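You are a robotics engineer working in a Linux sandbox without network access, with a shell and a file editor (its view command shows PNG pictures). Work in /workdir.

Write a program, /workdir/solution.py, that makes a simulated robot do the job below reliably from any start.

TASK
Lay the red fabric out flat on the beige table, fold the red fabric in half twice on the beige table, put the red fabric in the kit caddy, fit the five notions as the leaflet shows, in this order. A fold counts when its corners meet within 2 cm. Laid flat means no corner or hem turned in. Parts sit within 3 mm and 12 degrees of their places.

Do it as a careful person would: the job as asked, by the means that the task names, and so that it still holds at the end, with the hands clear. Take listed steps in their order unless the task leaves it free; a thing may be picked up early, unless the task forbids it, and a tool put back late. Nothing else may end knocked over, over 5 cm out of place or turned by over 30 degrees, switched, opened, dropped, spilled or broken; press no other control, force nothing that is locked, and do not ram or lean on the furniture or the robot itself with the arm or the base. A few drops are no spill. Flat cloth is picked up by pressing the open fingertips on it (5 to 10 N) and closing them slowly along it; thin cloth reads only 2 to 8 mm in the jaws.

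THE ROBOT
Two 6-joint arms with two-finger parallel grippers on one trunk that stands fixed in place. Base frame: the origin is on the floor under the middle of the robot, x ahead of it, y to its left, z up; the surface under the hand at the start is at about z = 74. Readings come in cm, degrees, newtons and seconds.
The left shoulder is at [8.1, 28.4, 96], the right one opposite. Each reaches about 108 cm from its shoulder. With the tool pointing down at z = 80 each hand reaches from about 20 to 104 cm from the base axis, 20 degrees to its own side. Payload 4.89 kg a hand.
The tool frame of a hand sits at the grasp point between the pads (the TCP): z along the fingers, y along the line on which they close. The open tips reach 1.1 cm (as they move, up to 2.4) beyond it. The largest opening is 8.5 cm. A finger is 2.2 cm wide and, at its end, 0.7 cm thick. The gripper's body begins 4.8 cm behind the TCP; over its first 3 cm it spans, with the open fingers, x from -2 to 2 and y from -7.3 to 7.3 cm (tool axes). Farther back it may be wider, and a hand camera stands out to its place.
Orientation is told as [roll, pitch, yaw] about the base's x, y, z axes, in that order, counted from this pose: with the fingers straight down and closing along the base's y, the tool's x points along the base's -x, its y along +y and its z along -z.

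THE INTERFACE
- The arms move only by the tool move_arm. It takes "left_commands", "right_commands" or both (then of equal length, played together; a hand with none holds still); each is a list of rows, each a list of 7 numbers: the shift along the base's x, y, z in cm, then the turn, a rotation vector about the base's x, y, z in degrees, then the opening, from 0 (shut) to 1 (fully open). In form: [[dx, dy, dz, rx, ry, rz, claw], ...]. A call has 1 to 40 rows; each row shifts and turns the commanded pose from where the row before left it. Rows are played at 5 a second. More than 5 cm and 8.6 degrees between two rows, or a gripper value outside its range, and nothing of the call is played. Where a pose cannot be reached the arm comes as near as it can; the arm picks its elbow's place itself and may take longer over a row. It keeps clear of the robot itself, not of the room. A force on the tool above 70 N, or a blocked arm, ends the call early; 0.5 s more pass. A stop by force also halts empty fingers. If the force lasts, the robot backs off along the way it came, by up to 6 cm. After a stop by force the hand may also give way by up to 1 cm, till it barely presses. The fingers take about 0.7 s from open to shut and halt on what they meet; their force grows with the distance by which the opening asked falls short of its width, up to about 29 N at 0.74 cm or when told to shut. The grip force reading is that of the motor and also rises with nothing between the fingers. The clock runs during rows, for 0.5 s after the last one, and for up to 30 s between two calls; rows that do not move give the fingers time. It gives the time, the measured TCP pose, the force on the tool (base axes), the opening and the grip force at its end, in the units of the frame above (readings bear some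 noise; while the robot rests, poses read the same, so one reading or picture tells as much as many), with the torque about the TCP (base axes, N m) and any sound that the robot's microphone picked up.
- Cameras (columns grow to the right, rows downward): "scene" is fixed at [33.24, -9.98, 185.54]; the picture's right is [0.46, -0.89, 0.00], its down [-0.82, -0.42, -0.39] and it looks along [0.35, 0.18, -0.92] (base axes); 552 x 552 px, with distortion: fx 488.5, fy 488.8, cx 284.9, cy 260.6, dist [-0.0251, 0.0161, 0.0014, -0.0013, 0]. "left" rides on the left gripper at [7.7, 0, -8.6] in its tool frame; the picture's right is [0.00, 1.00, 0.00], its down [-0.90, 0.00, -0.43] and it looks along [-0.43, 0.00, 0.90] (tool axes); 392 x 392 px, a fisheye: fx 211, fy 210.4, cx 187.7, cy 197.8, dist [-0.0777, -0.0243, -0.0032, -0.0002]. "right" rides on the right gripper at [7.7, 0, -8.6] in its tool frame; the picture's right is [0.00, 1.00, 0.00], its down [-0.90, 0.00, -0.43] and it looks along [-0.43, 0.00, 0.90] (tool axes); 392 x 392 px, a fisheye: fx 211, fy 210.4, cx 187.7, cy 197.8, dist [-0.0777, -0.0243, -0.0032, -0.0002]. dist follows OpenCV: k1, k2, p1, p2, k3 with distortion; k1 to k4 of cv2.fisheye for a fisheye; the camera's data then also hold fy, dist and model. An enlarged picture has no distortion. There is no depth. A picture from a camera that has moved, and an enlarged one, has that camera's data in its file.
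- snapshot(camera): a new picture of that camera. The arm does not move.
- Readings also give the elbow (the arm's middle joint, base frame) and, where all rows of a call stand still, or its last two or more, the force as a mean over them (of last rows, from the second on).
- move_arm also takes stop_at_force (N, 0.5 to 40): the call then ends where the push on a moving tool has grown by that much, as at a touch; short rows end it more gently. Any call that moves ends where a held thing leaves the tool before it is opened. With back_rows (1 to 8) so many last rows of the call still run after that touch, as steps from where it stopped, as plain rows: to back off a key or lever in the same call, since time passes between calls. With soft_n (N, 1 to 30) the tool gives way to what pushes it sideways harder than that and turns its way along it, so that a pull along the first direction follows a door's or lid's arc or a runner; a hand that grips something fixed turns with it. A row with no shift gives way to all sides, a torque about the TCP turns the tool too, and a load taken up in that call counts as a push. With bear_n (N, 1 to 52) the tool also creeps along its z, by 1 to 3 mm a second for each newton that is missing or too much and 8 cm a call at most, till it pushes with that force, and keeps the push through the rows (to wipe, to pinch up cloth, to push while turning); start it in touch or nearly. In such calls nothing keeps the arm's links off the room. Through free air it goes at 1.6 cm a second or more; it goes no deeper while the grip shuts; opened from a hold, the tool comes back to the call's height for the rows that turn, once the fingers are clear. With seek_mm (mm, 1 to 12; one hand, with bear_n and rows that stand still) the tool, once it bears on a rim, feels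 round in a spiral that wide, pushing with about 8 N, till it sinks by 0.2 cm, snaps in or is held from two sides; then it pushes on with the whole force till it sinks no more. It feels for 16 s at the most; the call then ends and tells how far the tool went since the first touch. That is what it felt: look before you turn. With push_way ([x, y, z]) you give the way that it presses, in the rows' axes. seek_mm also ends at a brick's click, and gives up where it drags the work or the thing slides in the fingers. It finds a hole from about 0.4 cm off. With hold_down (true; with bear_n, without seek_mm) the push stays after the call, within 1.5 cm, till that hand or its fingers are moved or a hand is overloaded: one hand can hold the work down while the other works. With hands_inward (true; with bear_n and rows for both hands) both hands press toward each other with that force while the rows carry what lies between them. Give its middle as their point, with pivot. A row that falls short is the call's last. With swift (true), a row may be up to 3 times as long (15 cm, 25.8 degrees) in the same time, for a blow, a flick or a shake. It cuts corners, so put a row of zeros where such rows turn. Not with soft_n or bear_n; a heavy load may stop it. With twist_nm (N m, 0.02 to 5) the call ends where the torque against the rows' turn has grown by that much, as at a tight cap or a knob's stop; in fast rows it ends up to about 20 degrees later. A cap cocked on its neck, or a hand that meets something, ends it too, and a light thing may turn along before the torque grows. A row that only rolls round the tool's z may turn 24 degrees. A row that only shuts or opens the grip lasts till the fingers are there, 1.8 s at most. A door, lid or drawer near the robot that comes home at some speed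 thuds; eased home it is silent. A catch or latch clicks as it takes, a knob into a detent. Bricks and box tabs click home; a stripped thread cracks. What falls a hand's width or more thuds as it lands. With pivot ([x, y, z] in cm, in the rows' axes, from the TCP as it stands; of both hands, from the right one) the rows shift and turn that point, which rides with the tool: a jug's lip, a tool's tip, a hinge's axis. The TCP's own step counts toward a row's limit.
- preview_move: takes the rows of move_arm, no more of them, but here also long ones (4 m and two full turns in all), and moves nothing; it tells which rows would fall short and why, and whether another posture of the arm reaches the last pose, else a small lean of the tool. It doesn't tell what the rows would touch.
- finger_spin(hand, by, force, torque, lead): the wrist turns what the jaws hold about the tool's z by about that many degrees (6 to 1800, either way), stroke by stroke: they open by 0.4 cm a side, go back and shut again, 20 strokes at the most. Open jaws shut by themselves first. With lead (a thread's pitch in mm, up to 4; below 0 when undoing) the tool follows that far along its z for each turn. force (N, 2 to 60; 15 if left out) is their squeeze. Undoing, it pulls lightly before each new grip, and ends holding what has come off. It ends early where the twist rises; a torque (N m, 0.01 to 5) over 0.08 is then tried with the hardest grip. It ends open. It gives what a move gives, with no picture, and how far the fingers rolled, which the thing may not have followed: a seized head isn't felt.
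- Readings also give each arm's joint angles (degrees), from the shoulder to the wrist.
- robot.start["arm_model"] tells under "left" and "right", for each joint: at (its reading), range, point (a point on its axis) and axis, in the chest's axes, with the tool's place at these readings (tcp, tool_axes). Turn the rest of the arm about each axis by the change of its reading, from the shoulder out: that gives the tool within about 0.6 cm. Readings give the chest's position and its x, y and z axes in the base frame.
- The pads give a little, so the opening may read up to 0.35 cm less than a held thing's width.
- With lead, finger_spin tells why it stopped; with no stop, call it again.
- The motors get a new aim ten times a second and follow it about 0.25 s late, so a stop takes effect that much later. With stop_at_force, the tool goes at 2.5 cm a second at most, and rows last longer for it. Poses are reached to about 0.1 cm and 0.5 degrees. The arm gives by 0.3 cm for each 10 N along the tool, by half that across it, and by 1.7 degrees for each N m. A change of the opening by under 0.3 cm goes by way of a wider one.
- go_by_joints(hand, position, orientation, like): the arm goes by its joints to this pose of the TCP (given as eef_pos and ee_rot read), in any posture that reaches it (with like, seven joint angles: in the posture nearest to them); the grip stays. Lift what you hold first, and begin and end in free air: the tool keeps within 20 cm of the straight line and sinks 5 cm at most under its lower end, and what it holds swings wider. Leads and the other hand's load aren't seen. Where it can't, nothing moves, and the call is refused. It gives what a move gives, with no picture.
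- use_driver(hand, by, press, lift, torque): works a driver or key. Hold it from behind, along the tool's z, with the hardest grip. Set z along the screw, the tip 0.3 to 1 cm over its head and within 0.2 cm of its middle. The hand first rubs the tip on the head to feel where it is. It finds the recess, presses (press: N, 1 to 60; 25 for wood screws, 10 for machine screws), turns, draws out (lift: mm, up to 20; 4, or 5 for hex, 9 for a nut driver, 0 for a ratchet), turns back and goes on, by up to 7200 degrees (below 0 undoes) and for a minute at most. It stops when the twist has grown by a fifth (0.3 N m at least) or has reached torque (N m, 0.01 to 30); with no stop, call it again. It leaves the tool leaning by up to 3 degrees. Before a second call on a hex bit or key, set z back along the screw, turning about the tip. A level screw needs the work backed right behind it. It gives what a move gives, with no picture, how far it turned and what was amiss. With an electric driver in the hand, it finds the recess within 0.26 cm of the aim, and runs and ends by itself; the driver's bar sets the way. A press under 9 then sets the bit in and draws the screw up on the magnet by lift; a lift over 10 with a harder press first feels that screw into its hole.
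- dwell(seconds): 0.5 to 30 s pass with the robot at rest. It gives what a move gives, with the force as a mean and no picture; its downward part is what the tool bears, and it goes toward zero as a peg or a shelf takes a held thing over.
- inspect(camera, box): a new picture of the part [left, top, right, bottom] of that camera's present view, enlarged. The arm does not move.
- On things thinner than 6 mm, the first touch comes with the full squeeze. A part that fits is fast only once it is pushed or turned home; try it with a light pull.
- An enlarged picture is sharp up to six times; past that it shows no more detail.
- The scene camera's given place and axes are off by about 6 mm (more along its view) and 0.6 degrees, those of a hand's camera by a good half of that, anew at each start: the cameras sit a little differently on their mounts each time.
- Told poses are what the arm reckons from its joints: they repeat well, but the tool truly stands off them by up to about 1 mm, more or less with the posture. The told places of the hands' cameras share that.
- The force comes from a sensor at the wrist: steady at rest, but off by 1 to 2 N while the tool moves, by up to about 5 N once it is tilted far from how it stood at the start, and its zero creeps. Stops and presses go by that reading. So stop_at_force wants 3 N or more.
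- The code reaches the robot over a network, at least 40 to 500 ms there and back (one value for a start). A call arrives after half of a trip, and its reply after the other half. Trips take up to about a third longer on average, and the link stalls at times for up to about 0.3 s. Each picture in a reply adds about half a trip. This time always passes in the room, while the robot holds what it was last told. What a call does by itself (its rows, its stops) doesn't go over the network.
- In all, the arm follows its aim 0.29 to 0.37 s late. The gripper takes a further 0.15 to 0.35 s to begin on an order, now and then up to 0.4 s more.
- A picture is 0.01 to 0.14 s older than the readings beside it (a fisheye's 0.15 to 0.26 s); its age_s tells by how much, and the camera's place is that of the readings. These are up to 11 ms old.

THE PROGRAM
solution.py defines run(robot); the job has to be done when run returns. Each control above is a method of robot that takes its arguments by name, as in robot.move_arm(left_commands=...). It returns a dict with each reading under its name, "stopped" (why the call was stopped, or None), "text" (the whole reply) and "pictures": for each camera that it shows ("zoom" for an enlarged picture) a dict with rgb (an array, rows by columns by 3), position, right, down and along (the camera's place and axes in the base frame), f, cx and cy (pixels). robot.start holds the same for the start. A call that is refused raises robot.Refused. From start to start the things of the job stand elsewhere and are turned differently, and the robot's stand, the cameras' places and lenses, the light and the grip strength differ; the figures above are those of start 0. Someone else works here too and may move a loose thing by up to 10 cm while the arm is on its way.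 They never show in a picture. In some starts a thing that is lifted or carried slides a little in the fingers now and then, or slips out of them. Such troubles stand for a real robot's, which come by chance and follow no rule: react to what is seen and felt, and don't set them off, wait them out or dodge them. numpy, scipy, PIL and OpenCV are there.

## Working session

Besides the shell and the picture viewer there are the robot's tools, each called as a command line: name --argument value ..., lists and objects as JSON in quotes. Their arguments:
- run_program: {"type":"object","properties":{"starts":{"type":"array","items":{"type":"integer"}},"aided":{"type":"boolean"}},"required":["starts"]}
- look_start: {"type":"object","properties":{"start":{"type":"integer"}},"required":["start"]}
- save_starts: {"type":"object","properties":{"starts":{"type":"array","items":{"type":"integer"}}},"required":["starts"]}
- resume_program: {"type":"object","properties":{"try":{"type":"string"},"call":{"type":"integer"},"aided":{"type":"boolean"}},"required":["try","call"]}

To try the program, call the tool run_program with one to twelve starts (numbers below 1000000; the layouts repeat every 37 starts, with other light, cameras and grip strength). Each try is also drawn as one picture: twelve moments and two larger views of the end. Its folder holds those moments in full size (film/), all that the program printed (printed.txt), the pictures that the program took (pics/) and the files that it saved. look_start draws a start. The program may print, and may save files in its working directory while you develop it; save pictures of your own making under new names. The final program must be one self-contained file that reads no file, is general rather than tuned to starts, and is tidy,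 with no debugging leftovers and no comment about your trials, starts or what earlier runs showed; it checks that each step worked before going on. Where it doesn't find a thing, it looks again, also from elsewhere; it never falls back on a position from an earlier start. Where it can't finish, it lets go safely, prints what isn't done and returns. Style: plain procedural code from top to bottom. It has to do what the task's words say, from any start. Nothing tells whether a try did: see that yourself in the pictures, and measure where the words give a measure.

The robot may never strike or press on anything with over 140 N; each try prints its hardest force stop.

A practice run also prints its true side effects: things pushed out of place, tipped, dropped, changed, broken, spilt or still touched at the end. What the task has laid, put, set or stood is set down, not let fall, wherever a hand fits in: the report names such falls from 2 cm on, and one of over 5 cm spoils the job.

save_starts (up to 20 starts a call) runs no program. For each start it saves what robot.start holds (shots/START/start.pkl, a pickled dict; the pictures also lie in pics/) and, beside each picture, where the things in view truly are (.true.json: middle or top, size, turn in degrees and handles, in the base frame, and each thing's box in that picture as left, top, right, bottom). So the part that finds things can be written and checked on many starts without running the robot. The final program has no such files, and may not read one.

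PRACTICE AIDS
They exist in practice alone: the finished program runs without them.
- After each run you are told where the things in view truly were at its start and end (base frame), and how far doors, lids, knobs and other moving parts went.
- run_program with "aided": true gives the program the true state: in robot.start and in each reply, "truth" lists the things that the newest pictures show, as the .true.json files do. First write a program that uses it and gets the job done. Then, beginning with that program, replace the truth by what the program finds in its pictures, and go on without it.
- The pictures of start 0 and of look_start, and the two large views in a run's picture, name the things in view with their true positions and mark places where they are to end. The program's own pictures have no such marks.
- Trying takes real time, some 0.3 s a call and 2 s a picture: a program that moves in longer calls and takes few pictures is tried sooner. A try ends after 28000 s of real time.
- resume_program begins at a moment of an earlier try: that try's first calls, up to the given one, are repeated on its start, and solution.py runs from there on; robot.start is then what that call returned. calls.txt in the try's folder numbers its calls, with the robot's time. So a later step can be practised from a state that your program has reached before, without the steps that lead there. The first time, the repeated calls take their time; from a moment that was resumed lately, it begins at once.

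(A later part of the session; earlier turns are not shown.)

```bash
cd /workdir && ls runs | tail -20 && python3 dev/s.py 037
```

```text
036_start17
036_start2
036_start3
036_start4
036_start5
036_start6
036_start8
036_start9
037_start0
037_start10
037_start12
037_start14
037_start15
037_start16
037_start17
037_start18
037_start19
037_start6
037_start7
037_start8
== 037_start0 aside:chalk aside:thimble ready#98 r+ l+ H43 l+ H24 H24 r+ H49 r- r+ H35 H36 l- l+ H49 l+ H42 H41 FLAT #285 t668 [30:29.6 21:29.3 1.0 75.0]
   scoop#307+ size#329 True 46.6, 15.18 [30:0.5 21:0.4 0.52 74.7]
   scoop#342+ size#358 True 23.51, 15.79 [30:0.5 21:0.4 32:0.3 01:0.9 31:0.6 02:0.6 0.26 75.6]
   scoop#381+ size#398 True 23.12, 15.9 [30:0.3 21:0.2 32:0.6 01:0.2 31:0.4 02:0.4 0.26 76.6]
   tray#398 True [30:0.3 21:0.2 32:0.6 01:0.2 31:0.4 02:0.4 0.26 76.6]
   tape+1.13 @[0.05,3.16] pincushion+1.11 @[0.1,5.12] chalk+1.09 @[0.05,3.38] glue+1.08 @[0.08,3.67] thimble FAILED4.91 ?thi aside:thimble thimble+2.16 @[0.16,4.13] real 2158.35 sim 1368.0
== 037_start10 aside:tape ready#82 r+ l+ H49 l+ H42 H41 r+ H49 r+ H42 H41 FLAT #222 t444 [30:29.7 21:28.4 0.99 75.9]
   scoop#241+ size#263 True 47.66, 15.98 [30:0.5 21:1.0 0.51 75.6]
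   scoop#276+ size#292 True 23.76, 16.01 [30:0.4 21:0.6 32:0.5 01:1.1 31:1.0 02:0.5 0.26 75.5]
   scoop#315+ size#332 True 23.25, 15.92 [30:0.7 21:0.7 32:0.7 01:1.7 31:1.3 02:1.2 0.27 76.5]
   tray#332 True [30:0.7 21:0.7 32:0.7 01:1.7 31:1.3 02:1.2 0.27 76.5]
   tape+1.16 @[0.1,3.14] pincushion+1.07 @[0.09,5.13] chalk+1.08 @[0.08,3.49] glue+1.1 @[0.26,3.77] thimble+2.21 @[0.15,4.25] real 1528.56 sim 946.8
== 037_start12 aside:chalk aside:glue ready#102 r+ l+ H43 l+ H32 H32 r+ H49 r+ H22 H21 l- l+ H49 l+ H39 H39 r+ l+ H49 l+ H42 H40 r+ H43 r+ H42 H43 tape+1.13 @[0.08,3.15] pincushion+1.07 @[0.16,5.13] chalk+1.05 @[0.03,3.56] glue+1.11 @[0.1,3.86] thimble+2.23 ?thi ?thi ?thi ?thi ?thi ?thi 
  !! RuntimeError: the thimble wasn't found @fit_notion,sits_in_seat,find_notion
   real 2227.69 sim 1304.9
== 037_start14 aside:pincushion aside:chalk ready#100 r+ l+ H47 l+ H36 H35 r+ H49 r+ H40 H40 FLAT #254 t480 [30:29.3 21:29.5 1.0 74.8]
   scoop#279+ size#310 True 46.47, 15.5 [30:0.3 21:0.8 0.51 74.9]
   scoop#324+ size#349 True 23.5, 15.89 [30:1.3 21:0.4 32:0.8 01:1.8 31:1.0 02:1.4 0.26 75.9]
   scoop#377+ size#394 True 23.56, 15.82 [30:1.3 21:0.8 32:0.5 01:2.4 31:1.3 02:1.7 0.26 77.2]
   tray#394 True [30:1.3 21:0.8 32:0.5 01:2.4 31:1.3 02:1.7 0.26 77.2]
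   tape+1.06 @[0.03,3.18] pincushion+1.1 @[0.08,5.15] chalk+1.11 @[0.08,3.51] glue+1.08 @[0.15,3.8] thimble+2.12 @[0.02,4.14] real 1578.59 sim 1027.0
== 037_start15 aside:pincushion ready#82 r+ l- l+ H49 l+ H25 H25 r+ H46 r+ H32 H32 l+ H49 l+ H41 H41 FLAT #260 t492 [30:29.7 21:29.1 1.0 75.4]
   scoop#279+ size#301 True 46.69, 15.71 [30:0.9 21:0.3 0.51 74.9]
   scoop#314+ size#330 True 23.59, 15.9 [30:0.6 21:0.3 32:0.5 01:1.1 31:0.7 02:0.9 0.26 75.6]
   scoop#353+ size#370 True 23.52, 15.9 [30:0.8 21:0.3 32:0.4 01:1.2 31:0.6 02:1.0 0.26 76.6]
   tray#370 True [30:0.8 21:0.3 32:0.4 01:1.2 31:0.6 02:1.0 0.26 76.6]
   tape+1.15 @[0.06,3.16] pincushion+1.1 @[0.05,5.12] chalk+1.07 @[0.08,3.28] glue+1.15 @[0.17,3.75] thimble+2.03 @[0.04,4.14] real 1703.56 sim 947.6
== 037_start16 aside:chalk aside:tape ready#96 r+ l- l+ H49 l+ H42 H41 r+ H49 r- r+ H42 H41 FLAT #257 t553 [30:29.6 21:29.6 1.0 75.0]
   scoop#277+ size#299 True 46.69, 15.37 [30:0.6 21:0.2 0.51 75.4]
   scoop#312+ size#328 True 23.39, 15.59 [30:0.5 21:0.1 32:0.7 01:0.8 31:0.8 02:0.6 0.25 75.4]
   scoop#352+ size#370 True 23.05, 15.78 [30:0.5 21:2.3 32:0.4 01:2.2 31:2.2 02:0.8 0.26 76.6]
   tray#370 True [30:0.5 21:2.3 32:0.4 01:2.2 31:2.2 02:0.8 0.26 76.6]
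   ?tap tape+1.12 @[0.07,3.17] pincushion+1.11 @[0.06,5.12] chalk+1.06 @[0.14,3.55] glue+1.14 @[0.09,3.88] thimble+2.11 @[0.12,4.19] real 1786.28 sim 1157.3
== 037_start17 aside:pincushion ready#82 r+ l- l- l+ H49 l+ H35 H35 r+ H49 r- r+ H40 H40 FLAT #238 t507 [30:29.3 21:29.7 0.99 74.7]
   scoop#255+ size#277 True 46.01, 15.22 [30:0.4 21:0.1 0.51 74.9]
   scoop#290+ size#306 True 23.23, 15.61 [30:0.8 21:0.2 32:0.6 01:1.4 31:0.7 02:1.3 0.25 75.9]
   scoop#329+ size#346 True 23.21, 15.79 [30:0.8 21:0.2 32:0.5 01:1.2 31:0.4 02:1.2 0.26 76.6]
   tray#346 True [30:0.8 21:0.2 32:0.5 01:1.2 31:0.4 02:1.2 0.26 76.6]
   tape+1.11 @[0.09,3.18] pincushion+1.09 @[0.05,5.2] chalk+1.1 @[0.12,3.45] glue+1.03 @[0.16,3.74] thimble FAILED4.88 @[0.04,4.18] real 1762.82 sim 1060.7
== 037_start18 ready#66 r+ l- l+ H49 l+ H39 H38 r+ H49 r- r+ H40 H40 FLAT #224 t422 [30:29.5 21:29.6 1.0 74.6]
   scoop#243+ size#265 True 46.7, 15.42 [30:0.5 21:0.3 0.51 75.1]
   scoop#278+ size#294 True 23.45, 15.68 [30:0.9 21:0.2 32:0.2 01:1.0 31:0.1 02:0.9 0.27 75.3]
   scoop#317+ size#334 True 23.32, 15.85 [30:1.1 21:0.2 32:0.4 01:1.4 31:0.3 02:1.4 0.26 76.6]
   tray#334 True [30:1.1 21:0.2 32:0.4 01:1.4 31:0.3 02:1.4 0.26 76.6]
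   tape+1.11 @[0.08,3.22] pincushion+1.09 @[0.03,5.13] chalk+1.15 @[0.1,3.46] glue+1.08 @[0.2,3.8] thimble+2.19 @[0.07,4.18] real 1554.72 sim 901.9
== 037_start19 aside:tape ready#82 r+ l- l+ H47 l+ H36 H36 r+ H49 r+ H40 H40 FLAT #223 t408 [30:29.7 21:29.3 1.0 74.8]
   scoop#256+ size#278 True 47.01, 15.45 [30:0.7 21:0.7 0.52 75.1]
   scoop#291+ size#307 True 23.46, 15.71 [30:0.2 21:0.5 32:0.2 01:0.7 31:0.7 02:0.2 0.26 75.5]
   scoop#330+ size#347 True 23.39, 15.89 [30:0.1 21:0.8 32:0.7 01:1.3 31:1.3 02:0.7 0.26 76.6]
   tray#347 True [30:0.1 21:0.8 32:0.7 01:1.3 31:1.3 02:0.7 0.26 76.6]
   tape+1.19 @[0.01,3.11] pincushion+1.09 @[0.1,5.11] chalk+1.11 @[0.15,3.51] glue+1.13 @[0.2,3.77] thimble+2.0 @[0.1,4.19] real 1473.04 sim 881.0
== 037_start6 aside:tape ready#82 r+ l+ H49 l+ H38 H38 r+ H49 r+ H42 H42 r- l+ r+ H43 FLAT #384 t895 [30:29.5 21:29.5 1.0 75.0]
   scoop#417+ size#439 True 46.63, 15.5 [30:1.3 21:0.5 0.51 75.6]
   scoop#452+ size#468 True 23.39, 15.61 [30:1.4 21:0.3 32:0.6 01:1.9 31:0.9 02:1.7 0.26 76.1]
   scoop#491+ size#508 True 23.76, 15.71 [30:1.1 21:3.1 32:0.2 01:3.0 31:3.3 02:1.2 0.27 77.7]
   tray#508 True [30:1.1 21:3.1 32:0.2 01:3.0 31:3.3 02:1.2 0.27 77.7]
   tape+1.14 @[0.1,3.17] pincushion+1.11 @[0.1,5.15] real 2141.73 sim 1281.9
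== 037_start7 ?tap aside:tape ready#103 r+ l+ H45 l+ H37 H36 r+ H49 r+ H23 H24 l+ H49 l+ H42 H41 FLAT #274 t571 [30:28.9 21:29.6 0.99 75.5]
   scoop#290+ size#312 True 46.69, 15.62 [30:0.1 21:0.5 0.51 75.0]
   scoop#325+ size#341 True 23.5, 15.7 [30:0.2 21:0.5 32:0.7 01:0.7 31:0.7 02:0.7 0.26 75.7]
   scoop#364+ size#381 True 23.3, 15.81 [30:0.2 21:0.6 32:1.6 01:1.0 31:1.2 02:1.5 0.27 76.6]
   tray#381 True [30:0.2 21:0.6 32:1.6 01:1.0 31:1.2 02:1.5 0.27 76.6]
   tape+1.18 @[0.11,3.13] pincushion+1.17 @[0.08,5.13] chalk+1.17 @[0.16,3.51] nd_up:glue glue+1.17 @[0.15,3.72] thimble+2.22 @[0.1,4.19] real 1861.34 sim 1116.9
== 037_start8 ready#66 r+ l+ H49 l+ H41 H40 FLAT #164 t293 [30:29.6 21:29.8 1.0 74.9]
   scoop#195+ size#217 True 46.5, 15.62 [30:1.0 21:0.6 0.51 75.6]
   scoop#230+ size#246 True 23.74, 15.74 [30:1.2 21:0.5 32:0.9 01:2.0 31:1.0 02:1.9 0.25 76.7]
   scoop#273+ size#290 True 23.39, 15.59 [30:0.9 21:5.3 32:0.9 01:4.5 31:5.2 02:1.2 0.26 77.7]
   tray#290 True [30:0.9 21:5.3 32:0.9 01:4.5 31:5.2 02:1.2 0.26 77.7]
   l+ tape+1.2 @[0.06,3.16] pincushion+1.64 @[0.16,5.16] chalk+0.9 @[0.21,3.55] glue+1.1 @[0.19,3.74] thimble FAILED2.81 aside:thimble ?thi ?thi ?thi ?thi ?thi ?thi 
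  !! RuntimeError: the thimble wasn't found @fit_notion,take_notion,find_notion
   real 1704.37 sim 980.6
```

```bash
cd /workdir && wc -l src/*.py && cat src/a_base.py src/b_scene.py
```

```text
  251 src/a_base.py
  163 src/b_scene.py
  322 src/c_notions.py
  412 src/d_spread.py
  192 src/e_fold.py
   42 src/f_run.py
 1382 total
"""Lay the red fabric flat, fold it twice, put it in the kit caddy and fit the five notions.

Lengths are in cm, angles in degrees, places in the robot's base frame.
"""
import re

import cv2
import numpy as np
from scipy import ndimage
from scipy.optimize import least_squares
from scipy.spatial.transform import Rotation

HANDS = ("left", "right")
SIDE = {"left": 1, "right": -1}
TABLE = 74.0
WIDE = 8.5
UP = np.array([0.0, 0.0, 1.0])

# What the program knows so far: the robot, its last readings and the places it has found.
KNOWN = {}


# ---------------------------------------------------------------- geometry

def rpy(roll=0, pitch=0, yaw=0):
    return Rotation.from_euler("xyz", [roll, pitch, yaw], degrees=True)


def heading(angle):
    """Level unit vector (x, y) at that angle from the base's x."""
    return np.array([np.cos(np.radians(angle)), np.sin(np.radians(angle))])


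def angle_of(vector):
    return float(np.degrees(np.arctan2(vector[1], vector[0])))


def wrap(angle, period=360, middle=0):
    return (angle - middle + period / 2) % period - period / 2 + middle


def length(vector):
    return float(np.linalg.norm(vector))


def above(xy, height):
    """The point that high over the table top."""
    return np.array([xy[0], xy[1], TABLE + height])


def lean(toward, tilt, yaw):
    """Tool orientation: turned by yaw, then tilted so that the fingers point toward an angle."""
    return Rotation.from_rotvec([*(tilt * heading(toward - 90)), 0], degrees=True) * rpy(yaw=yaw)


def placed(pose, points):
    """Points given in a thing's own frame, for the thing at pose (x, y, turn)."""
    return rpy(yaw=pose[2]).apply(points) + [pose[0], pose[1], 0]


def tip_reach(gap):
    """How far the fingertips stand beyond the TCP at that opening."""
    return 2.4 - 5.7 * (1 - np.sqrt(1 - (gap / 11.4 - 0.1) ** 2))


# ---------------------------------------------------------------- moving

def position(hand):
    return np.array(KNOWN["readings"][hand + "_eef_pos"], float)


def orientation(hand):
    return rpy(*KNOWN["readings"][hand + "_ee_rot"])


def opening(hand):
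    return KNOWN["readings"][hand + "_opening"]


def tilt_and_yaw(hand, turned):
    """An orientation as a level rotation vector and a yaw that lies within the wrist's range."""
    _, _, z, w = turned.as_quat()
    yaw = wrap(np.degrees(2 * np.arctan2(z, w)), middle=-15 * SIDE[hand])
    return np.array([*(turned * rpy(yaw=-yaw)).as_rotvec(degrees=True)[:2], yaw])


def rows_through(ways, step, turn):
    """Rows from where the hands are through their waypoints, and the pose that each row ends at."""
    now = {hand: (position(hand), orientation(hand), KNOWN["gap"][hand]) for hand in ways}
    rows, poses = {hand: [] for hand in ways}, {hand: [] for hand in ways}
    for index in range(max(map(len, ways.values()))):
        legs, count = {}, 1
        for hand, way in ways.items():
            given = way[index] if index < len(way) else ()
            given = (given if isinstance(given, tuple) else (given,)) + (None,) * 3
            goal = [old if new is None else new for old, new in zip(now[hand], given)]
            first, last = (np.array([*pose[0], *tilt_and_yaw(hand, pose[1])]) for pose in (now[hand], goal))
            legs[hand] = first, last, goal[2]
            change = last - first
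            needed = max(length(change[:3]) / step, (length(change[3:5]) + abs(change[5])) / turn)
            count = max(count, int(np.ceil(needed - 1e-6)))
        for hand, (first, last, gap) in legs.items():
            for between in np.linspace(first, last, count + 1)[1:]:
                turned = Rotation.from_rotvec([*between[3:5], 0], degrees=True) * rpy(yaw=between[5])
                twist = (turned * now[hand][1].inv()).as_rotvec(degrees=True)
                rows[hand].append([*(between[:3] - now[hand][0]), *twist, gap / WIDE])
                now[hand] = (between[:3], turned, gap)
                poses[hand].append(now[hand])
    return rows, poses


def as_commands(rows):
    return {hand + "_commands": np.array(rows[hand][:40], float).tolist() for hand in rows}


def reachable(ways):
    rows, _ = rows_through(ways, step=20, turn=40)
    return "would fall short" not in KNOWN["robot"].preview_move(**as_commands(rows))["text"]


def move(ways, step=4.5, turn=8, rest=0, **options):
    """Move hands together through waypoints: a place, or a tuple (place, orientation, gap).

    What a waypoint leaves out stays as it is. Tells whether a touch that was asked for ended the move.
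    """
    longest = max(map(len, ways.values()))
    ways = {hand: list(way) + [()] * (longest - len(way) + rest) for hand, way in ways.items()}
    while any(ways.values()):
        rows, poses = rows_through(ways, step, turn)
        reply = KNOWN["readings"] = KNOWN["robot"].move_arm(**as_commands(rows), **options)
        cut = re.search(r"stopped in row (\d+)", reply["text"])
        done = int(cut.group(1)) if cut else 40
        for hand in ways:
            KNOWN["gap"][hand] = poses[hand][:done][-1][2]
        if "out of reach" in reply["text"]:
            raise RuntimeError("a pose is out of reach")
        if reply["stopped"] and "left the tool" not in reply["text"]:
            if "stop_at_force" in options:
                return True
            raise RuntimeError("an arm met something")
        ways = {hand: poses[hand][done:] for hand in poses}
    return False


def move_exactly(hand, place, turned, gap=None, step=4.5):
    move({hand: [(place, turned, gap)]}, step, rest=1)
    for _ in range(3):
        askew = np.degrees((turned * orientation(hand).inv()).magnitude())
        if length(position(hand) - place) < 0.07 and askew < 0.4:
            return
        move({hand: [(place, turned)]}, rest=1)


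def outward(hand, place):
    """The angle at which a place lies from that arm's root."""
    return angle_of([place[0] - 6, place[1] - 42 * SIDE[hand]])


def hover(hand, place, turned):
    """Take the open hand to a pose for looking; where that is too far, look from nearer by."""
    toward = outward(hand, place)
    for back in (0, 2, 4, 7, 10, 14):
        ways = {hand: [(place - [*(back * heading(toward)), 0], lean(toward, 2 * back, 0) * turned, WIDE)]}
        if reachable(ways):
            break
    move(ways, rest=2)


# ---------------------------------------------------------------- cameras

def project(picture, points):
    """Pixels (column, row) at which a picture shows these points."""
    x, y, z = np.moveaxis((np.asarray(points, float) - picture["position"]) @ picture["axes"], -1, 0)
    if picture.get("model") == "fisheye":
        radius = np.hypot(x, y) + 1e-9
        off_axis = np.minimum(np.arctan2(radius, z), 1.4)
        scale = off_axis * np.polyval([*picture["dist"][::-1], 1], off_axis ** 2) / radius
    else:
        scale = 1 / np.maximum(z, 1e-3)
    return np.stack([picture["f"] * x * scale + picture["cx"],
                     picture.get("fy", picture["f"]) * y * scale + picture["cy"]], -1)


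def mounted(picture, mount):
    """The picture with its camera's told place corrected by a shift and turn in the camera's axes."""
    told = picture.get("told", picture["position"])
    axes = np.column_stack([picture["right"], picture["down"], picture["along"]])
    turn = Rotation.from_rotvec(mount[3:], degrees=True).as_matrix()
    return dict(picture, told=told, position=told + axes @ mount[:3], axes=axes @ turn)


def note_cameras(start):
    """Remember how each hand's camera sits on its tool, and its colour cast."""
    for hand in HANDS:
        KNOWN["mount"][hand] = np.zeros(6)
        picture = mounted(start["pictures"][hand], np.zeros(6))
        to_tool = orientation(hand).inv().as_matrix()
        KNOWN["lens"][hand] = dict(picture, axes=to_tool @ picture["axes"],
                                   position=to_tool @ (picture["position"] - position(hand)))
        pixels = picture["rgb"].reshape(-1, 3).astype(float)
        top, bottom = pixels.max(1), pixels.min(1)
        grey = pixels[(top > 60) & (top < 240) & (bottom > 0.7 * top)]
        KNOWN["cast"][hand] = np.median(grey / grey.mean(1, keepdims=True), 0)


def develop(hand, picture):
    balanced = (picture["rgb"] / KNOWN["cast"][hand]).astype(np.float32)
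    return dict(mounted(picture, KNOWN["mount"][hand]), colour=balanced)


def snapshot(hand):
    return develop(hand, KNOWN["robot"].snapshot(camera=hand)["pictures"][hand])


def close_up(hand, middle, half):
    """An enlarged picture of the box that reaches by half (x, y, z) to each side of middle."""
    box = middle + np.array(half) * [[x, y, z] for x in (-1, 0, 1) for y in (-1, 0, 1) for z in (-1, 1)]
    lens = KNOWN["lens"][hand]
    pixels = project(lens, orientation(hand).inv().apply(box - position(hand)))
    size = len(lens["rgb"])
    reach = int(np.clip(np.ptp(pixels, axis=0).max() / 2, size / 12, 0.38 * size))
    column, row = np.clip((pixels.min(0) + pixels.max(0)) / 2, reach, size - reach).astype(int).tolist()
    reply = KNOWN["robot"].inspect(camera=hand, box=[column - reach, row - reach, column + reach, row + reach])
    return develop(hand, reply["pictures"]["zoom"])


def in_view(picture, points):
    """Which of the points a picture shows, leaving out the part that the hand's own fingers can hide."""
    pixels = project(picture, points)
    x, y, z = np.moveaxis((points - picture["position"]) @ picture["axes"], -1, 0)
    framed = np.all((pixels > 1) & (pixels < len(picture["rgb"]) - 2), -1)
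    return framed & (y < 0.2 * z) & (np.hypot(x, y) < 1.9 * z)


def sample(picture, values, points):
    """The values of an image that belongs to the picture, at a 2-d array of points in the room."""
    pixels = project(picture, points).astype(np.float32)
    return cv2.remap(values.astype(np.float32), pixels[..., 0], pixels[..., 1], cv2.INTER_LINEAR)


def grid(low, high, height, cell):
    """Points of a level rectangle: rows run along x, columns along y."""
    x, y = np.meshgrid(np.arange(low[0], high[0], cell), np.arange(low[1], high[1], cell), indexing="ij")
    return np.stack([x, y, np.full_like(x, TABLE + height)], -1)


def begin(robot):
    KNOWN.update(robot=robot, readings=robot.start, mount={}, lens={}, cast={}, places={}, lying={}, fitted=[], heap=[])
    KNOWN["gap"] = {hand: min(opening(hand), WIDE) for hand in HANDS}
    note_cameras(robot.start)


# ---------------------------------------------------------------- the table and the caddy

# The caddy's own frame: origin midway along its row of seats, x toward the tray, y along the row.
MAT_TOP = 0.3
SEAT_FLOOR = 1.2
STRIP_TOP = 2.2
TRAY_RIM = 3.7
TRAY_FLOOR = 1.1
TRAY_MIDDLE = 14.6
HALF_WIDTH = 13.7

# In the leaflet's order. seat: place along the row; grip: height of the fingertips on it; tint: hue, hue range
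# and least saturation of the part that gives it away; area: how large that part shows; mark: how high it shows
# over the foot; seated: how high it may show over the table once fitted; barrel: its length on a pen.
NOTIONS = {
    "tape measure": dict(seat=2.7, radius=2.5, height=2.2, grip=1.15,
                         tint=(60, 17, 0.35), area=(14, 30), mark=2.0, seated=3.45),
    "pincushion": dict(seat=9.8, radius=2.4, height=4.1, grip=1.2,
                       tint=(125, 40, 0.18), area=(0.3, 2), mark=4.0, seated=5.45),
    "chalk liner": dict(seat=-7.1, radius=0.75, height=6.0, grip=2.6,
                        tint=(217, 20, 0.3), area=(0.8, 9), mark=2.0, seated=5.0, barrel=4.0),
    "glue pen": dict(seat=-3.0, radius=1.0, height=7.2, grip=3.4,
                     tint=(278, 34, 0.2), area=(1.5, 14), mark=2.3, seated=5.6, barrel=5.0),
    "thimble": dict(seat=-11.0, radius=1.0, height=2.3, grip=0.45,
                    tint=(47, 8.5, 0.52), area=(1.5, 7), mark=1.0, seated=4.6),
}
WOOD = (35, 10, 0.2)
TOMATO = (359, 12, 0.6)


def outline(first, last, height):
    """Edge points along a straight outline: place, normal to its right, and 1 to mark an outline."""
    points = np.linspace(above(first, height), above(last, height), int(2 * length(np.subtract(last, first))))
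    normal = [*heading(angle_of(np.subtract(last, first)) - 90), 0]
    return np.hstack([points, np.tile([*normal, 1], (len(points), 1))])


def caddy_edges(hidden):
    edges = [outline((-4, 13), (-4, -13), STRIP_TOP),
             outline((-3.5, -HALF_WIDTH), (3, -HALF_WIDTH), STRIP_TOP),
             outline((3, HALF_WIDTH), (-3.5, HALF_WIDTH), STRIP_TOP)]
    for name, notion in NOTIONS.items():
        if name not in ("thimble", *hidden, *KNOWN["fitted"]):
            spokes = np.array([[*heading(angle), 0] for angle in range(0, 360, 12)])
            rim = above((0, notion["seat"]), STRIP_TOP) + (notion["radius"] + 0.04) * spokes
            edges.append(np.hstack([rim, -spokes, np.zeros((len(rim), 1))]))
    return np.vstack(edges)


def table_edges():
    return np.vstack([outline((0, 40), (0, 1), 0), outline((1, 0), (35, 0), 0)])


def match_edges(picture, edges, pose, span):
    """Where, within span of each edge point, the picture darkens most steeply."""
    points, normals = placed(pose, edges[:, :3]), rpy(yaw=pose[2]).apply(edges[:, 3:6])
    steps = np.arange(-span - 0.3, span + 0.3, 0.02)
    profiles = sample(picture, picture["colour"].mean(-1), points[:, None] + steps[:, None] * normals[:, None])
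    fall = -ndimage.gaussian_filter1d(profiles, 3 + 3 * span, order=1) * (abs(steps) < span) / 0.02
    offset = steps[fall.argmax(1)]
    side_shows = (edges[:, 6] > 0) & (np.sum((picture["position"] - points) * normals, 1) > 0)
    good = in_view(picture, points) & ~side_shows & (fall.max(1) > 15) & (abs(offset) < span - 0.03)
    found = points + offset[:, None] * normals
    pixels = project(picture, found)
    across = (project(picture, found + 0.1 * np.cross(UP, normals)) - pixels) @ [[0, 1], [-1, 0]]
    across /= np.linalg.norm(across, axis=1, keepdims=True) + 1e-9
    return edges[good, :3], pixels[good], across[good]


def fit_edges(pictures, edges, pose, mount, spans, calibrate=False):
    """Refine a thing's pose, and on request the camera's mount, till its edges lie on those seen.

    Gives the pose, the mount and the share of edge points in view that fit.
    """
    def misses(guess, matches):
        seen = [np.sum((project(mounted(picture, guess[3:]), placed(guess, points)) - pixels) * across, 1)
                for picture, (points, pixels, across) in zip(pictures, matches) if len(points)]
        return np.concatenate([*seen, guess[:3] - pose, (guess[3:] - mount) * (1 if calibrate else 1000)])

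    guess = np.array([*pose, *mount], float)
    for span in spans:
        matches = [match_edges(mounted(picture, guess[3:]), edges, guess, span) for picture in pictures]
        guess = least_squares(misses, guess, args=(matches,), loss="cauchy", f_scale=2 * span).x
    shown = sum(in_view(picture, placed(guess, edges[:, :3])).sum() for picture in pictures)
    return guess[:3], guess[3:], np.sum(abs(misses(guess, matches)[:-9]) < 1) / max(shown, 50)


def tinted(colour, tint):
    """Which pixels have that tint."""
    hue, saturation, value = cv2.split(cv2.cvtColor(cv2.GaussianBlur(colour, (0, 0), 1), cv2.COLOR_RGB2HSV))
    return (abs(wrap(hue - tint[0])) < tint[1]) & (saturation > tint[2]) & (saturation * value > 10)


def largest_patch(mask):
    labels, count = ndimage.label(mask)
    return labels == 1 + np.argmax(np.bincount(labels.ravel())[1:]) if count else mask


def spot_caddy(picture):
    """The caddy's rough pose from the largest patch of wood, or None."""
    points = grid((30, -30), (125, 95), STRIP_TOP + 0.5, 0.25)
    wood = ndimage.binary_fill_holes(tinted(sample(picture, picture["colour"], points), WOOD))
    patch = points[largest_patch(ndimage.binary_opening(wood, np.ones((17, 17))))]
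    if len(patch) < 300 / 0.25 ** 2:
        return None
    turn = wrap(cv2.minAreaRect(patch[:, :2].astype(np.float32))[2], 90)
    low, high = np.percentile(rpy(yaw=-turn).apply(patch), (2, 98), axis=0)
    if abs(high[1] - low[1] - 1.92 * HALF_WIDTH) > 2.5:
        return None
    return np.array([*rpy(yaw=turn).apply([low[0] + 3.5, (low[1] + high[1]) / 2, 0])[:2], turn])


def find_caddy(calibrate=False, hidden=()):
    """Find the caddy with the left camera; on request, look from more sides to learn the camera's mount."""
    views = [(0, -4, 12, 90), (0, 11, 12, 90)]
    if calibrate:
        views += [(2, 10, 22, 90), (7, 0, 22, 0), (2, -8, 22, -90), (0, -11, 12, -90), (0, 4, 12, -90)]
    for lookout in ((66, 32), (78, 30), (58, 45), (62, 15)):
        hover("left", above(lookout, 30), rpy())
        pose = spot_caddy(snapshot("left"))
        if pose is None:
            continue
        pictures = []
        for x, y, height, yaw in views:
            hover("left", placed(pose, above((x, y), height)), rpy(yaw=pose[2] + yaw))
            middle, half = ((0, 6.5 * np.sign(y)), 7.5) if height < 15 else ((0, 0), 12)
            pictures.append(close_up("left", placed(pose, above(middle, STRIP_TOP)), (4, half, 0)))
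        pose, mount, share = fit_edges(pictures, caddy_edges(hidden), pose, KNOWN["mount"]["left"],
                                       (1.4, 1.0, 0.6, 0.3, 0.2), calibrate)
        if share > 0.55:
            KNOWN["caddy"], KNOWN["mount"]["left"] = pose, mount
            return
    raise RuntimeError("the caddy wasn't found")


def spot_table_corner(picture):
    """Rough place of the table's front right corner: where the picture first turns bright for good."""
    points = grid(picture["position"][:2] - (40, 45), picture["position"][:2] + (25, 15), 0, 0.25)
    light = np.log(sample(picture, picture["colour"][..., 0], points) + 10)
    corner = []
    for axis in (0, 1):
        rise = ndimage.gaussian_filter1d(light, 1.5, axis, order=1) * in_view(picture, points)
        corner.append(points[0, 0, axis] + 0.25 * np.argmax(np.clip(rise, -0.05, 0.05).sum(1 - axis)))
    return np.array([*corner, 0])


def find_table():
    """Find the table's front and right edges, and learn the right camera's mount from them."""
    views = [((18, 12), 24, 0), ((12, 18), 22, 80), ((8, 14), 12, 80), ((8, 2), 22, -90), ((2, 4), 12, -150)]
    for lookout in ((0, -62), (6, -52), (-8, -70)):
        hover("right", above(KNOWN["caddy"][:2] + lookout, 30), rpy())
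        pose = spot_table_corner(snapshot("right"))
        pictures = []
        for offset, height, yaw in views:
            hover("right", above(pose[:2] + offset, height), rpy(yaw=yaw))
            pictures.append(snapshot("right"))
        pose, mount, share = fit_edges(pictures, table_edges(), pose, np.zeros(6), (2, 1.2, 0.6, 0.3), True)
        if share > 0.7:
            KNOWN["table"], KNOWN["mount"]["right"] = pose[:2], mount
            return
    raise RuntimeError("the table's corner wasn't found")
```

```bash
cd /workdir && cat src/c_notions.py
```

```text
# ---------------------------------------------------------------- finding the notions

def tint_map(picture, name, points, tint):
    """Which points show the tint. The tape measure's yellow is much like brass, so it doesn't count as thimble."""
    hidden = np.zeros(picture["rgb"].shape[:2], np.uint8)
    if name == "thimble" and "tape measure" in KNOWN["places"]:
        middle = KNOWN["places"]["tape measure"]
        shape = [above(middle + 2.9 * heading(angle), z) for angle in range(0, 360, 30) for z in (0, 3.4)]
        cv2.fillConvexPoly(hidden, cv2.convexHull(project(picture, shape).clip(-9999, 9999).astype(np.int32)), 1)
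    return tinted(sample(picture, picture["colour"], points), tint) & (sample(picture, hidden, points) < 0.5)


def survey_notions(shift=0):
    """Rough places of the loose notions: where most views agree on each one's tint."""
    caddy = KNOWN["caddy"][:2]
    pictures = []
    for offset in ((-2, -25), (10, -18), (-2, -6), (-2, 8), (12, 20), (-2, 28)):
        hover("left", above(caddy + offset + (shift, 0), 18), rpy())
        pictures.append(snapshot("left"))
    for name, notion in NOTIONS.items():
        if name in KNOWN["fitted"]:
            continue
        votes, tint = 0, TOMATO if name == "pincushion" else notion["tint"]
        for height in (notion["mark"], notion["mark"] / 2 + 0.5):
            points = grid((KNOWN["table"][0], caddy[1] - 60), caddy + (26, 50), height, 0.2)
            votes += sum(tint_map(picture, name, points, tint) & in_view(picture, points) for picture in pictures)
        votes = ndimage.gaussian_filter(votes.astype(float), 2 * notion["radius"] + 1)
        if votes.max() > 0.8:
            KNOWN["places"][name] = points.reshape(-1, 3)[votes.argmax(), :2]


def mark_height(name, place):
    """About how high a notion's tinted part is if it stands at that place."""
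    x, y, _ = rpy(yaw=-KNOWN["caddy"][2]).apply([*(place - KNOWN["caddy"][:2]), 0])
    return NOTIONS[name]["mark"] + STRIP_TOP * (x > -4 and abs(y) < HALF_WIDTH)


def tinted_outline(picture, name, near):
    """Outline, on the plane of its mark, of the patch that has the notion's tint and size; or None."""
    points = grid(near - 14, near + 14, mark_height(name, near), 0.05)
    shown = tint_map(picture, name, points, NOTIONS[name]["tint"]) & (points[..., 0] > KNOWN["table"][0] - 2)
    shown = cv2.morphologyEx(shown.astype(np.uint8), cv2.MORPH_OPEN, np.ones((3, 3)))
    shown = cv2.morphologyEx(shown, cv2.MORPH_CLOSE, np.ones((9, 9)))
    contours, _ = cv2.findContours(shown, cv2.RETR_EXTERNAL, cv2.CHAIN_APPROX_SIMPLE)
    hulls = [(points[0, 0, :2] + 0.05 * cv2.convexHull(contour)[:, 0, ::-1]).astype(np.float32)
             for contour in contours]
    least, most = NOTIONS[name]["area"]
    hulls = [hull for hull in hulls if least < cv2.contourArea(hull) < most]
    return min(hulls, key=lambda hull: length(middle_of(hull) - near), default=None)


def middle_of(polygon):
    moments = cv2.moments(polygon)
    return np.array([moments["m10"], moments["m01"]]) / moments["m00"]


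def cap_direction(name, middle, views):
    """If a pen-shaped notion lies on its side, the angle from its foot to its white end; else None."""
    notion = NOTIONS[name]
    moments = [cv2.moments(hull) for _, hull in views]
    first, second = (angle_of((each["mu20"] - each["mu02"], 2 * each["mu11"])) / 2 for each in moments)
    if "barrel" not in notion or abs(wrap(first - second, 180)) > 25:
        return None

    def whiteness(angle):
        beyond = [[middle + [*(along * heading(angle) + across * heading(angle + 90)), 0]
                   for along in notion["barrel"] / 2 + np.linspace(0.6, 1.6, 11)]
                  for across in (-notion["radius"] - 0.4, 0, notion["radius"] + 0.4)]
        return sum(np.median(sample(picture, picture["rgb"][..., 2], beyond), 1) @ (-1, 2, -1) for picture, _ in views)

    axis = (first + wrap(second, 180, first)) / 2
    return max((axis, axis + 180), key=whiteness)


def ground_level(picture, place, radius):
    """How high the ground around a place is: that of the dark mat, of the table or in between."""
    ring = np.array([[above(place + radius * heading(angle), MAT_TOP) for angle in range(0, 360, 10)]])
    colour = sample(picture, picture["colour"], ring)[0]
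    ground = colour[colour.min(1) > 0.72 * colour.max(1)]
    return MAT_TOP * (np.mean((ground[:, 2] > 1.06 * ground[:, 0]) & (ground.max(1) < 120)) if len(ground) else 0.5)


def sight_notion(name):
    """Look at a notion from two sides. Gives the middle of its tinted part and the ground's height, or None."""
    near, views, rays = KNOWN["places"][name], [], []
    for side in (-6, 6):
        hover("left", above(near + (0, side), 11), rpy())
        picture = close_up("left", above(near, 2.5), (4, 4, 3))
        hull = tinted_outline(picture, name, near)
        if hull is None or length(middle_of(hull) - near) > 2:
            hull = tinted_outline(snapshot("left"), name, near)
            if hull is None:
                del KNOWN["places"][name]
            else:
                KNOWN["places"][name] = middle_of(hull)
            return None
        way = above(middle_of(hull), mark_height(name, near)) - picture["position"]
        views.append((picture, hull))
        rays.append((np.eye(3) - np.outer(way, way) / (way @ way), picture["position"]))
    middle = np.linalg.solve(sum(across for across, _ in rays), sum(across @ eye for across, eye in rays))
    KNOWN["places"][name], KNOWN["lying"][name] = middle[:2], cap_direction(name, middle, views)
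    foot = middle[2] - TABLE - NOTIONS[name]["mark" if KNOWN["lying"][name] is None else "radius"]
    if foot > 1:
        return middle, min(foot, STRIP_TOP)
    return middle, ground_level(picture, middle[:2], NOTIONS[name]["radius"] + 0.5)


def find_notion(name):
    for attempt in range(6):
        if name not in KNOWN["places"]:
            survey_notions(shift=2 * attempt)
        sighting = name in KNOWN["places"] and sight_notion(name)
        if sighting:
            return sighting
    raise RuntimeError(f"the {name} wasn't found")


# ---------------------------------------------------------------- handling the notions

def obstacles(name):
    """Rows of x, y, radius and height for all that stands near the notions, but for this one."""
    found = [[*seat_of("thimble"), 0.8, TRAY_RIM]] + [[*place, 3.5, 3.5] for place in KNOWN["heap"]]
    for x in np.arange(-3, 24.1, 1.5):
        for y in np.linspace(1 - HALF_WIDTH, HALF_WIDTH - 1, 18):
            found.append([*placed(KNOWN["caddy"], [x, y, 0])[:2], 1.1, STRIP_TOP if x < 4 else TRAY_RIM])
    for neighbour in set(KNOWN["places"]) - {name}:
        place, notion, cap = KNOWN["places"][neighbour], NOTIONS[neighbour], KNOWN["lying"].get(neighbour)
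        foot = SEAT_FLOOR if neighbour in KNOWN["fitted"] else MAT_TOP
        if cap is None:
            found.append([*place, notion["radius"], foot + notion["height"]])
        else:
            found += [[*place + along * heading(cap), notion["radius"], foot + 2 * notion["radius"]]
                      for along in range(-2, 5)]
    return np.array(found)


def seat_of(name):
    return placed(KNOWN["caddy"], [0, NOTIONS[name]["seat"], 0])[:2]


def hand_room(things, place, turned, gap):
    """Least distance from the things to the fingers, the gripper's body and its camera at that pose."""
    shape = [(x, y, z) for x in (-5, -7.5, -10) for y in (-2.5, 0, 2.5) for z in (6.5, 11)]
    for back in np.arange(0, 14, 0.5):
        wide = np.interp(back, (3.4, 3.5, 10, 10.5), (1.15, 2, 2, 4))
        spread = min(gap / 2 + 0.8 + 0.17 * back + 0.7 * max(back - 3.2, 0), 7.3)
        shape += [(x, y, back - tip_reach(gap)) for x in (-wide, 0, wide) for y in np.linspace(-spread, spread, 9)]
    points = place + turned.apply(shape)
    beside = np.linalg.norm(points[:, None, :2] - things[:, :2], axis=2) - things[:, 2]
    return np.maximum(beside, points[:, 2:] - TABLE - things[:, 3]).min()


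def holds(name):
    return -0.8 < opening("left") - 2 * NOTIONS[name]["radius"] < 0.25


def let_go(gap):
    move({"left": [(None, None, gap)]}, rest=2)
    move({"left": [position("left") + 3 * UP]}, step=0.8)
    move({"left": [above(position("left"), 12)]})


def grip_notion(name, place, turned, gap):
    """Come down over a notion and close on it. Tells whether the jaws hold something of its width."""
    move({"left": [(above(place, 12), turned, gap), place + 2.5 * UP]}, rest=1)
    if move({"left": [place + 0.3 * UP]}, step=0.5, stop_at_force=5):
        move({"left": [above(place, 12)]})
        return False
    move_exactly("left", place, turned)
    move({"left": [(None, None, gap - 0.6), (None, None, gap - 1.2), (None, None, 0)]}, rest=2)
    if holds(name):
        return True
    let_go(gap)
    return False


def plan_grip(name, middle, ground):
    """The grip with most room: that room, the pose, and the TCP's height over the foot once upright."""
    notion, things, cap = NOTIONS[name], obstacles(name), KNOWN["lying"][name]
    gap, reach = 2 * notion["radius"] + 1.2, tip_reach(2 * notion["radius"])
    if cap is None:
        hang = notion["grip"] + reach
        grips = [((above(middle, ground + hang), rpy(yaw=yaw), gap), hang)
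                 for yaw in sorted(range(-45, 135, 15), key=lambda yaw: abs(yaw - 90))]
    else:
        grips = []
        for tilt, flip in ((45, 0), (30, 0), (20, 180)):
            turned, axis = lean(cap, -tilt, cap + flip), ground + 0.85 + 0.5 * np.sin(np.radians(tilt))
            place = above(middle[:2] + 1.3 * heading(cap), axis) + (reach - 0.4) * turned.apply(UP)
            if reachable({"left": [(above(place, 12), turned), place]}):
                grips.append(((place, turned, gap), notion["barrel"] / 2 + 1.3 + (reach - 0.4) * np.sin(np.radians(tilt))))
    if not grips:
        raise RuntimeError(f"the {name} lies out of reach")
    return max(((hand_room(things, *pose), pose, hang) for pose, hang in grips), key=lambda grip: min(grip[0], 0.8))


def carry(name, hang, goal, height, turned):
    """Carry the held notion till its foot is that high over goal, keeping it as low as the way allows."""
    things, start = obstacles(name), position("left")[:2]
    margin = things[:, 2] + NOTIONS[name]["radius"] + 1 + 0.35 * things[:, 3]

    def route(via):
        stops = np.vstack([np.linspace(first, last, int(length(last - first) / 1.5) + 2)
                           for first, last in ((start, via), (via, goal))])
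        close = np.linalg.norm(stops[:, None] - things[:, :2], axis=2) < margin
        return np.column_stack([stops, np.max(close * (things[:, 3] + 0.4), axis=1) + 0.8])

    vias = [(start + goal) / 2 + (x, y) for x in range(-12, 13, 4) for y in range(-12, 13, 6)]
    best = min((route(via) for via in vias if KNOWN["table"][0] + 3 < via[0] < KNOWN["caddy"][0] + 9),
               key=lambda stops: np.sum(1 + np.maximum(stops[:, 2] - 3, 0) ** 2))
    way = [(above(stop, stop[2] + hang), turned) for stop in best]
    move({"left": [way[0][0], *way, above(goal, height + hang)]}, step=2, rest=1)
    return holds(name)


def free_spots(name):
    """Level places for a notion that are out of the fabric's way and clear of all else, the nearest first."""
    things, front, middle = obstacles(name), KNOWN["table"][0], KNOWN["mat"]
    spots = [np.array([front + x, middle + y]) for x in (5, 7, 9) for y in range(-10, 12, 2)]
    spots += [np.array([front + x, middle + y]) for x in range(6, 30, 4) for y in range(20, 42, 4)]
    wanted = NOTIONS[name]["radius"] + np.where(things[:, 2] == 1.1, 1.8, 3.5)
    roomy = [spot for spot in spots if np.all(np.linalg.norm(things[:, :2] - spot, axis=1) - things[:, 2] > wanted)]
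    return sorted(roomy, key=lambda spot: length(spot - position("left")[:2]))


def set_down(name, hang):
    """Lower the held notion till it stands, and let go of it."""
    if holds(name):
        move({"left": [above(position("left"), hang - 1)]}, step=0.15, stop_at_force=3)
    KNOWN["places"][name], KNOWN["lying"][name] = position("left")[:2], None
    let_go(2 * NOTIONS[name]["radius"] + 1.2)


def set_aside(name, hang):
    carry(name, hang + 1.2, free_spots(name)[0], 0.8, rpy(yaw=90))
    set_down(name, hang)


def stand_up(name, hang):
    """Turn the held notion, which lay on its side, upright and stand it on a free spot."""
    things, cap = obstacles(name), KNOWN["lying"][name]
    move({"left": [above(position("left"), 12)]}, step=2)
    for spot, toward in [(spot, toward) for spot in free_spots(name) for toward in (-20, -50, 10, -90)]:
        turned = lean(toward, 90, toward - cap) * orientation("left")
        ways = {"left": [(above(spot, 9 + hang), turned), above(spot, 1.2 + hang)]}
        if hand_room(things, above(spot, hang), turned, 4) > 1.5 and reachable(ways):
            move(ways, step=2.5, rest=1)
            set_down(name, hang)
            return
    raise RuntimeError(f"there is no room to stand the {name} up")


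def take_notion(name, make_room=True):
    """Find a notion and pick it up, upright. Gives the TCP's height over its foot."""
    for attempt in range(8):
        middle, ground = find_notion(name)
        room, pose, hang = plan_grip(name, middle, ground)
        near = sorted((length(place - middle[:2]) - NOTIONS[neighbour]["radius"], neighbour)
                      for neighbour, place in KNOWN["places"].items() if neighbour not in (name, *KNOWN["fitted"]))
        if make_room and attempt < 3 and room < 0.1 and near and near[0][0] < 7:
            set_aside(near[0][1], take_notion(near[0][1], make_room=False))
        elif grip_notion(name, *pose):
            if KNOWN["lying"][name] is None:
                return hang
            stand_up(name, hang)
    raise RuntimeError(f"the {name} couldn't be picked up")


def insert(name, hang):
    """Put the held notion into its seat and push it home. Tells whether it went all the way."""
    entry, floor = (TRAY_RIM, STRIP_TOP) if name == "thimble" else (STRIP_TOP, SEAT_FLOOR)
    turned = rpy(yaw=KNOWN["caddy"][2] + 90)

    def proud():
        return position("left")[2] - TABLE - hang - floor

    if not carry(name, hang, seat_of(name), entry + 1.2, turned):
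        return False
    move_exactly("left", above(seat_of(name), entry + 1.2 + hang), turned)
    move({"left": [above(position("left"), floor - 1 + hang)]}, step=0.15, stop_at_force=8)
    if holds(name) and proud() > 0.4:
        KNOWN["readings"] = KNOWN["robot"].move_arm(left_commands=[[0] * 7] * 5, bear_n=9, seek_mm=4)
    return holds(name) and abs(proud()) < 0.55


def sits_in_seat(name):
    """Look whether a notion sits in its seat, and note it as fitted if so."""
    find_caddy(hidden=[name])
    middle, _ = find_notion(name)
    if length(middle[:2] - seat_of(name)) < 0.5 and middle[2] - TABLE < NOTIONS[name]["seated"]:
        KNOWN["fitted"].append(name)
        KNOWN["lying"][name] = None
    return name in KNOWN["fitted"]


def fit_notion(name):
    """Fit a notion into its seat. After a miss it is first stood on a free spot, where it comes level again."""
    for _ in range(5):
        hang = take_notion(name)
        if insert(name, hang) or not holds(name):
            KNOWN["places"][name] = position("left")[:2]
            let_go(2 * NOTIONS[name]["radius"] + 0.6)
            if sits_in_seat(name):
                return
            hang = take_notion(name)
        set_aside(name, hang)
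        find_caddy()
    raise RuntimeError(f"the {name} wouldn't go into its seat")


def clear_table():
    """Set aside the notions that stand where the fabric is to be spread."""
    survey_notions()
    for name in NOTIONS:
        if name not in KNOWN["places"]:
            find_notion(name)
    for _ in range(10):
        name = min(KNOWN["places"], key=lambda name: KNOWN["places"][name][1] - NOTIONS[name]["radius"])
        if KNOWN["places"][name][1] - NOTIONS[name]["radius"] > KNOWN["mat"] - 16:
            return
        set_aside(name, take_notion(name))
```

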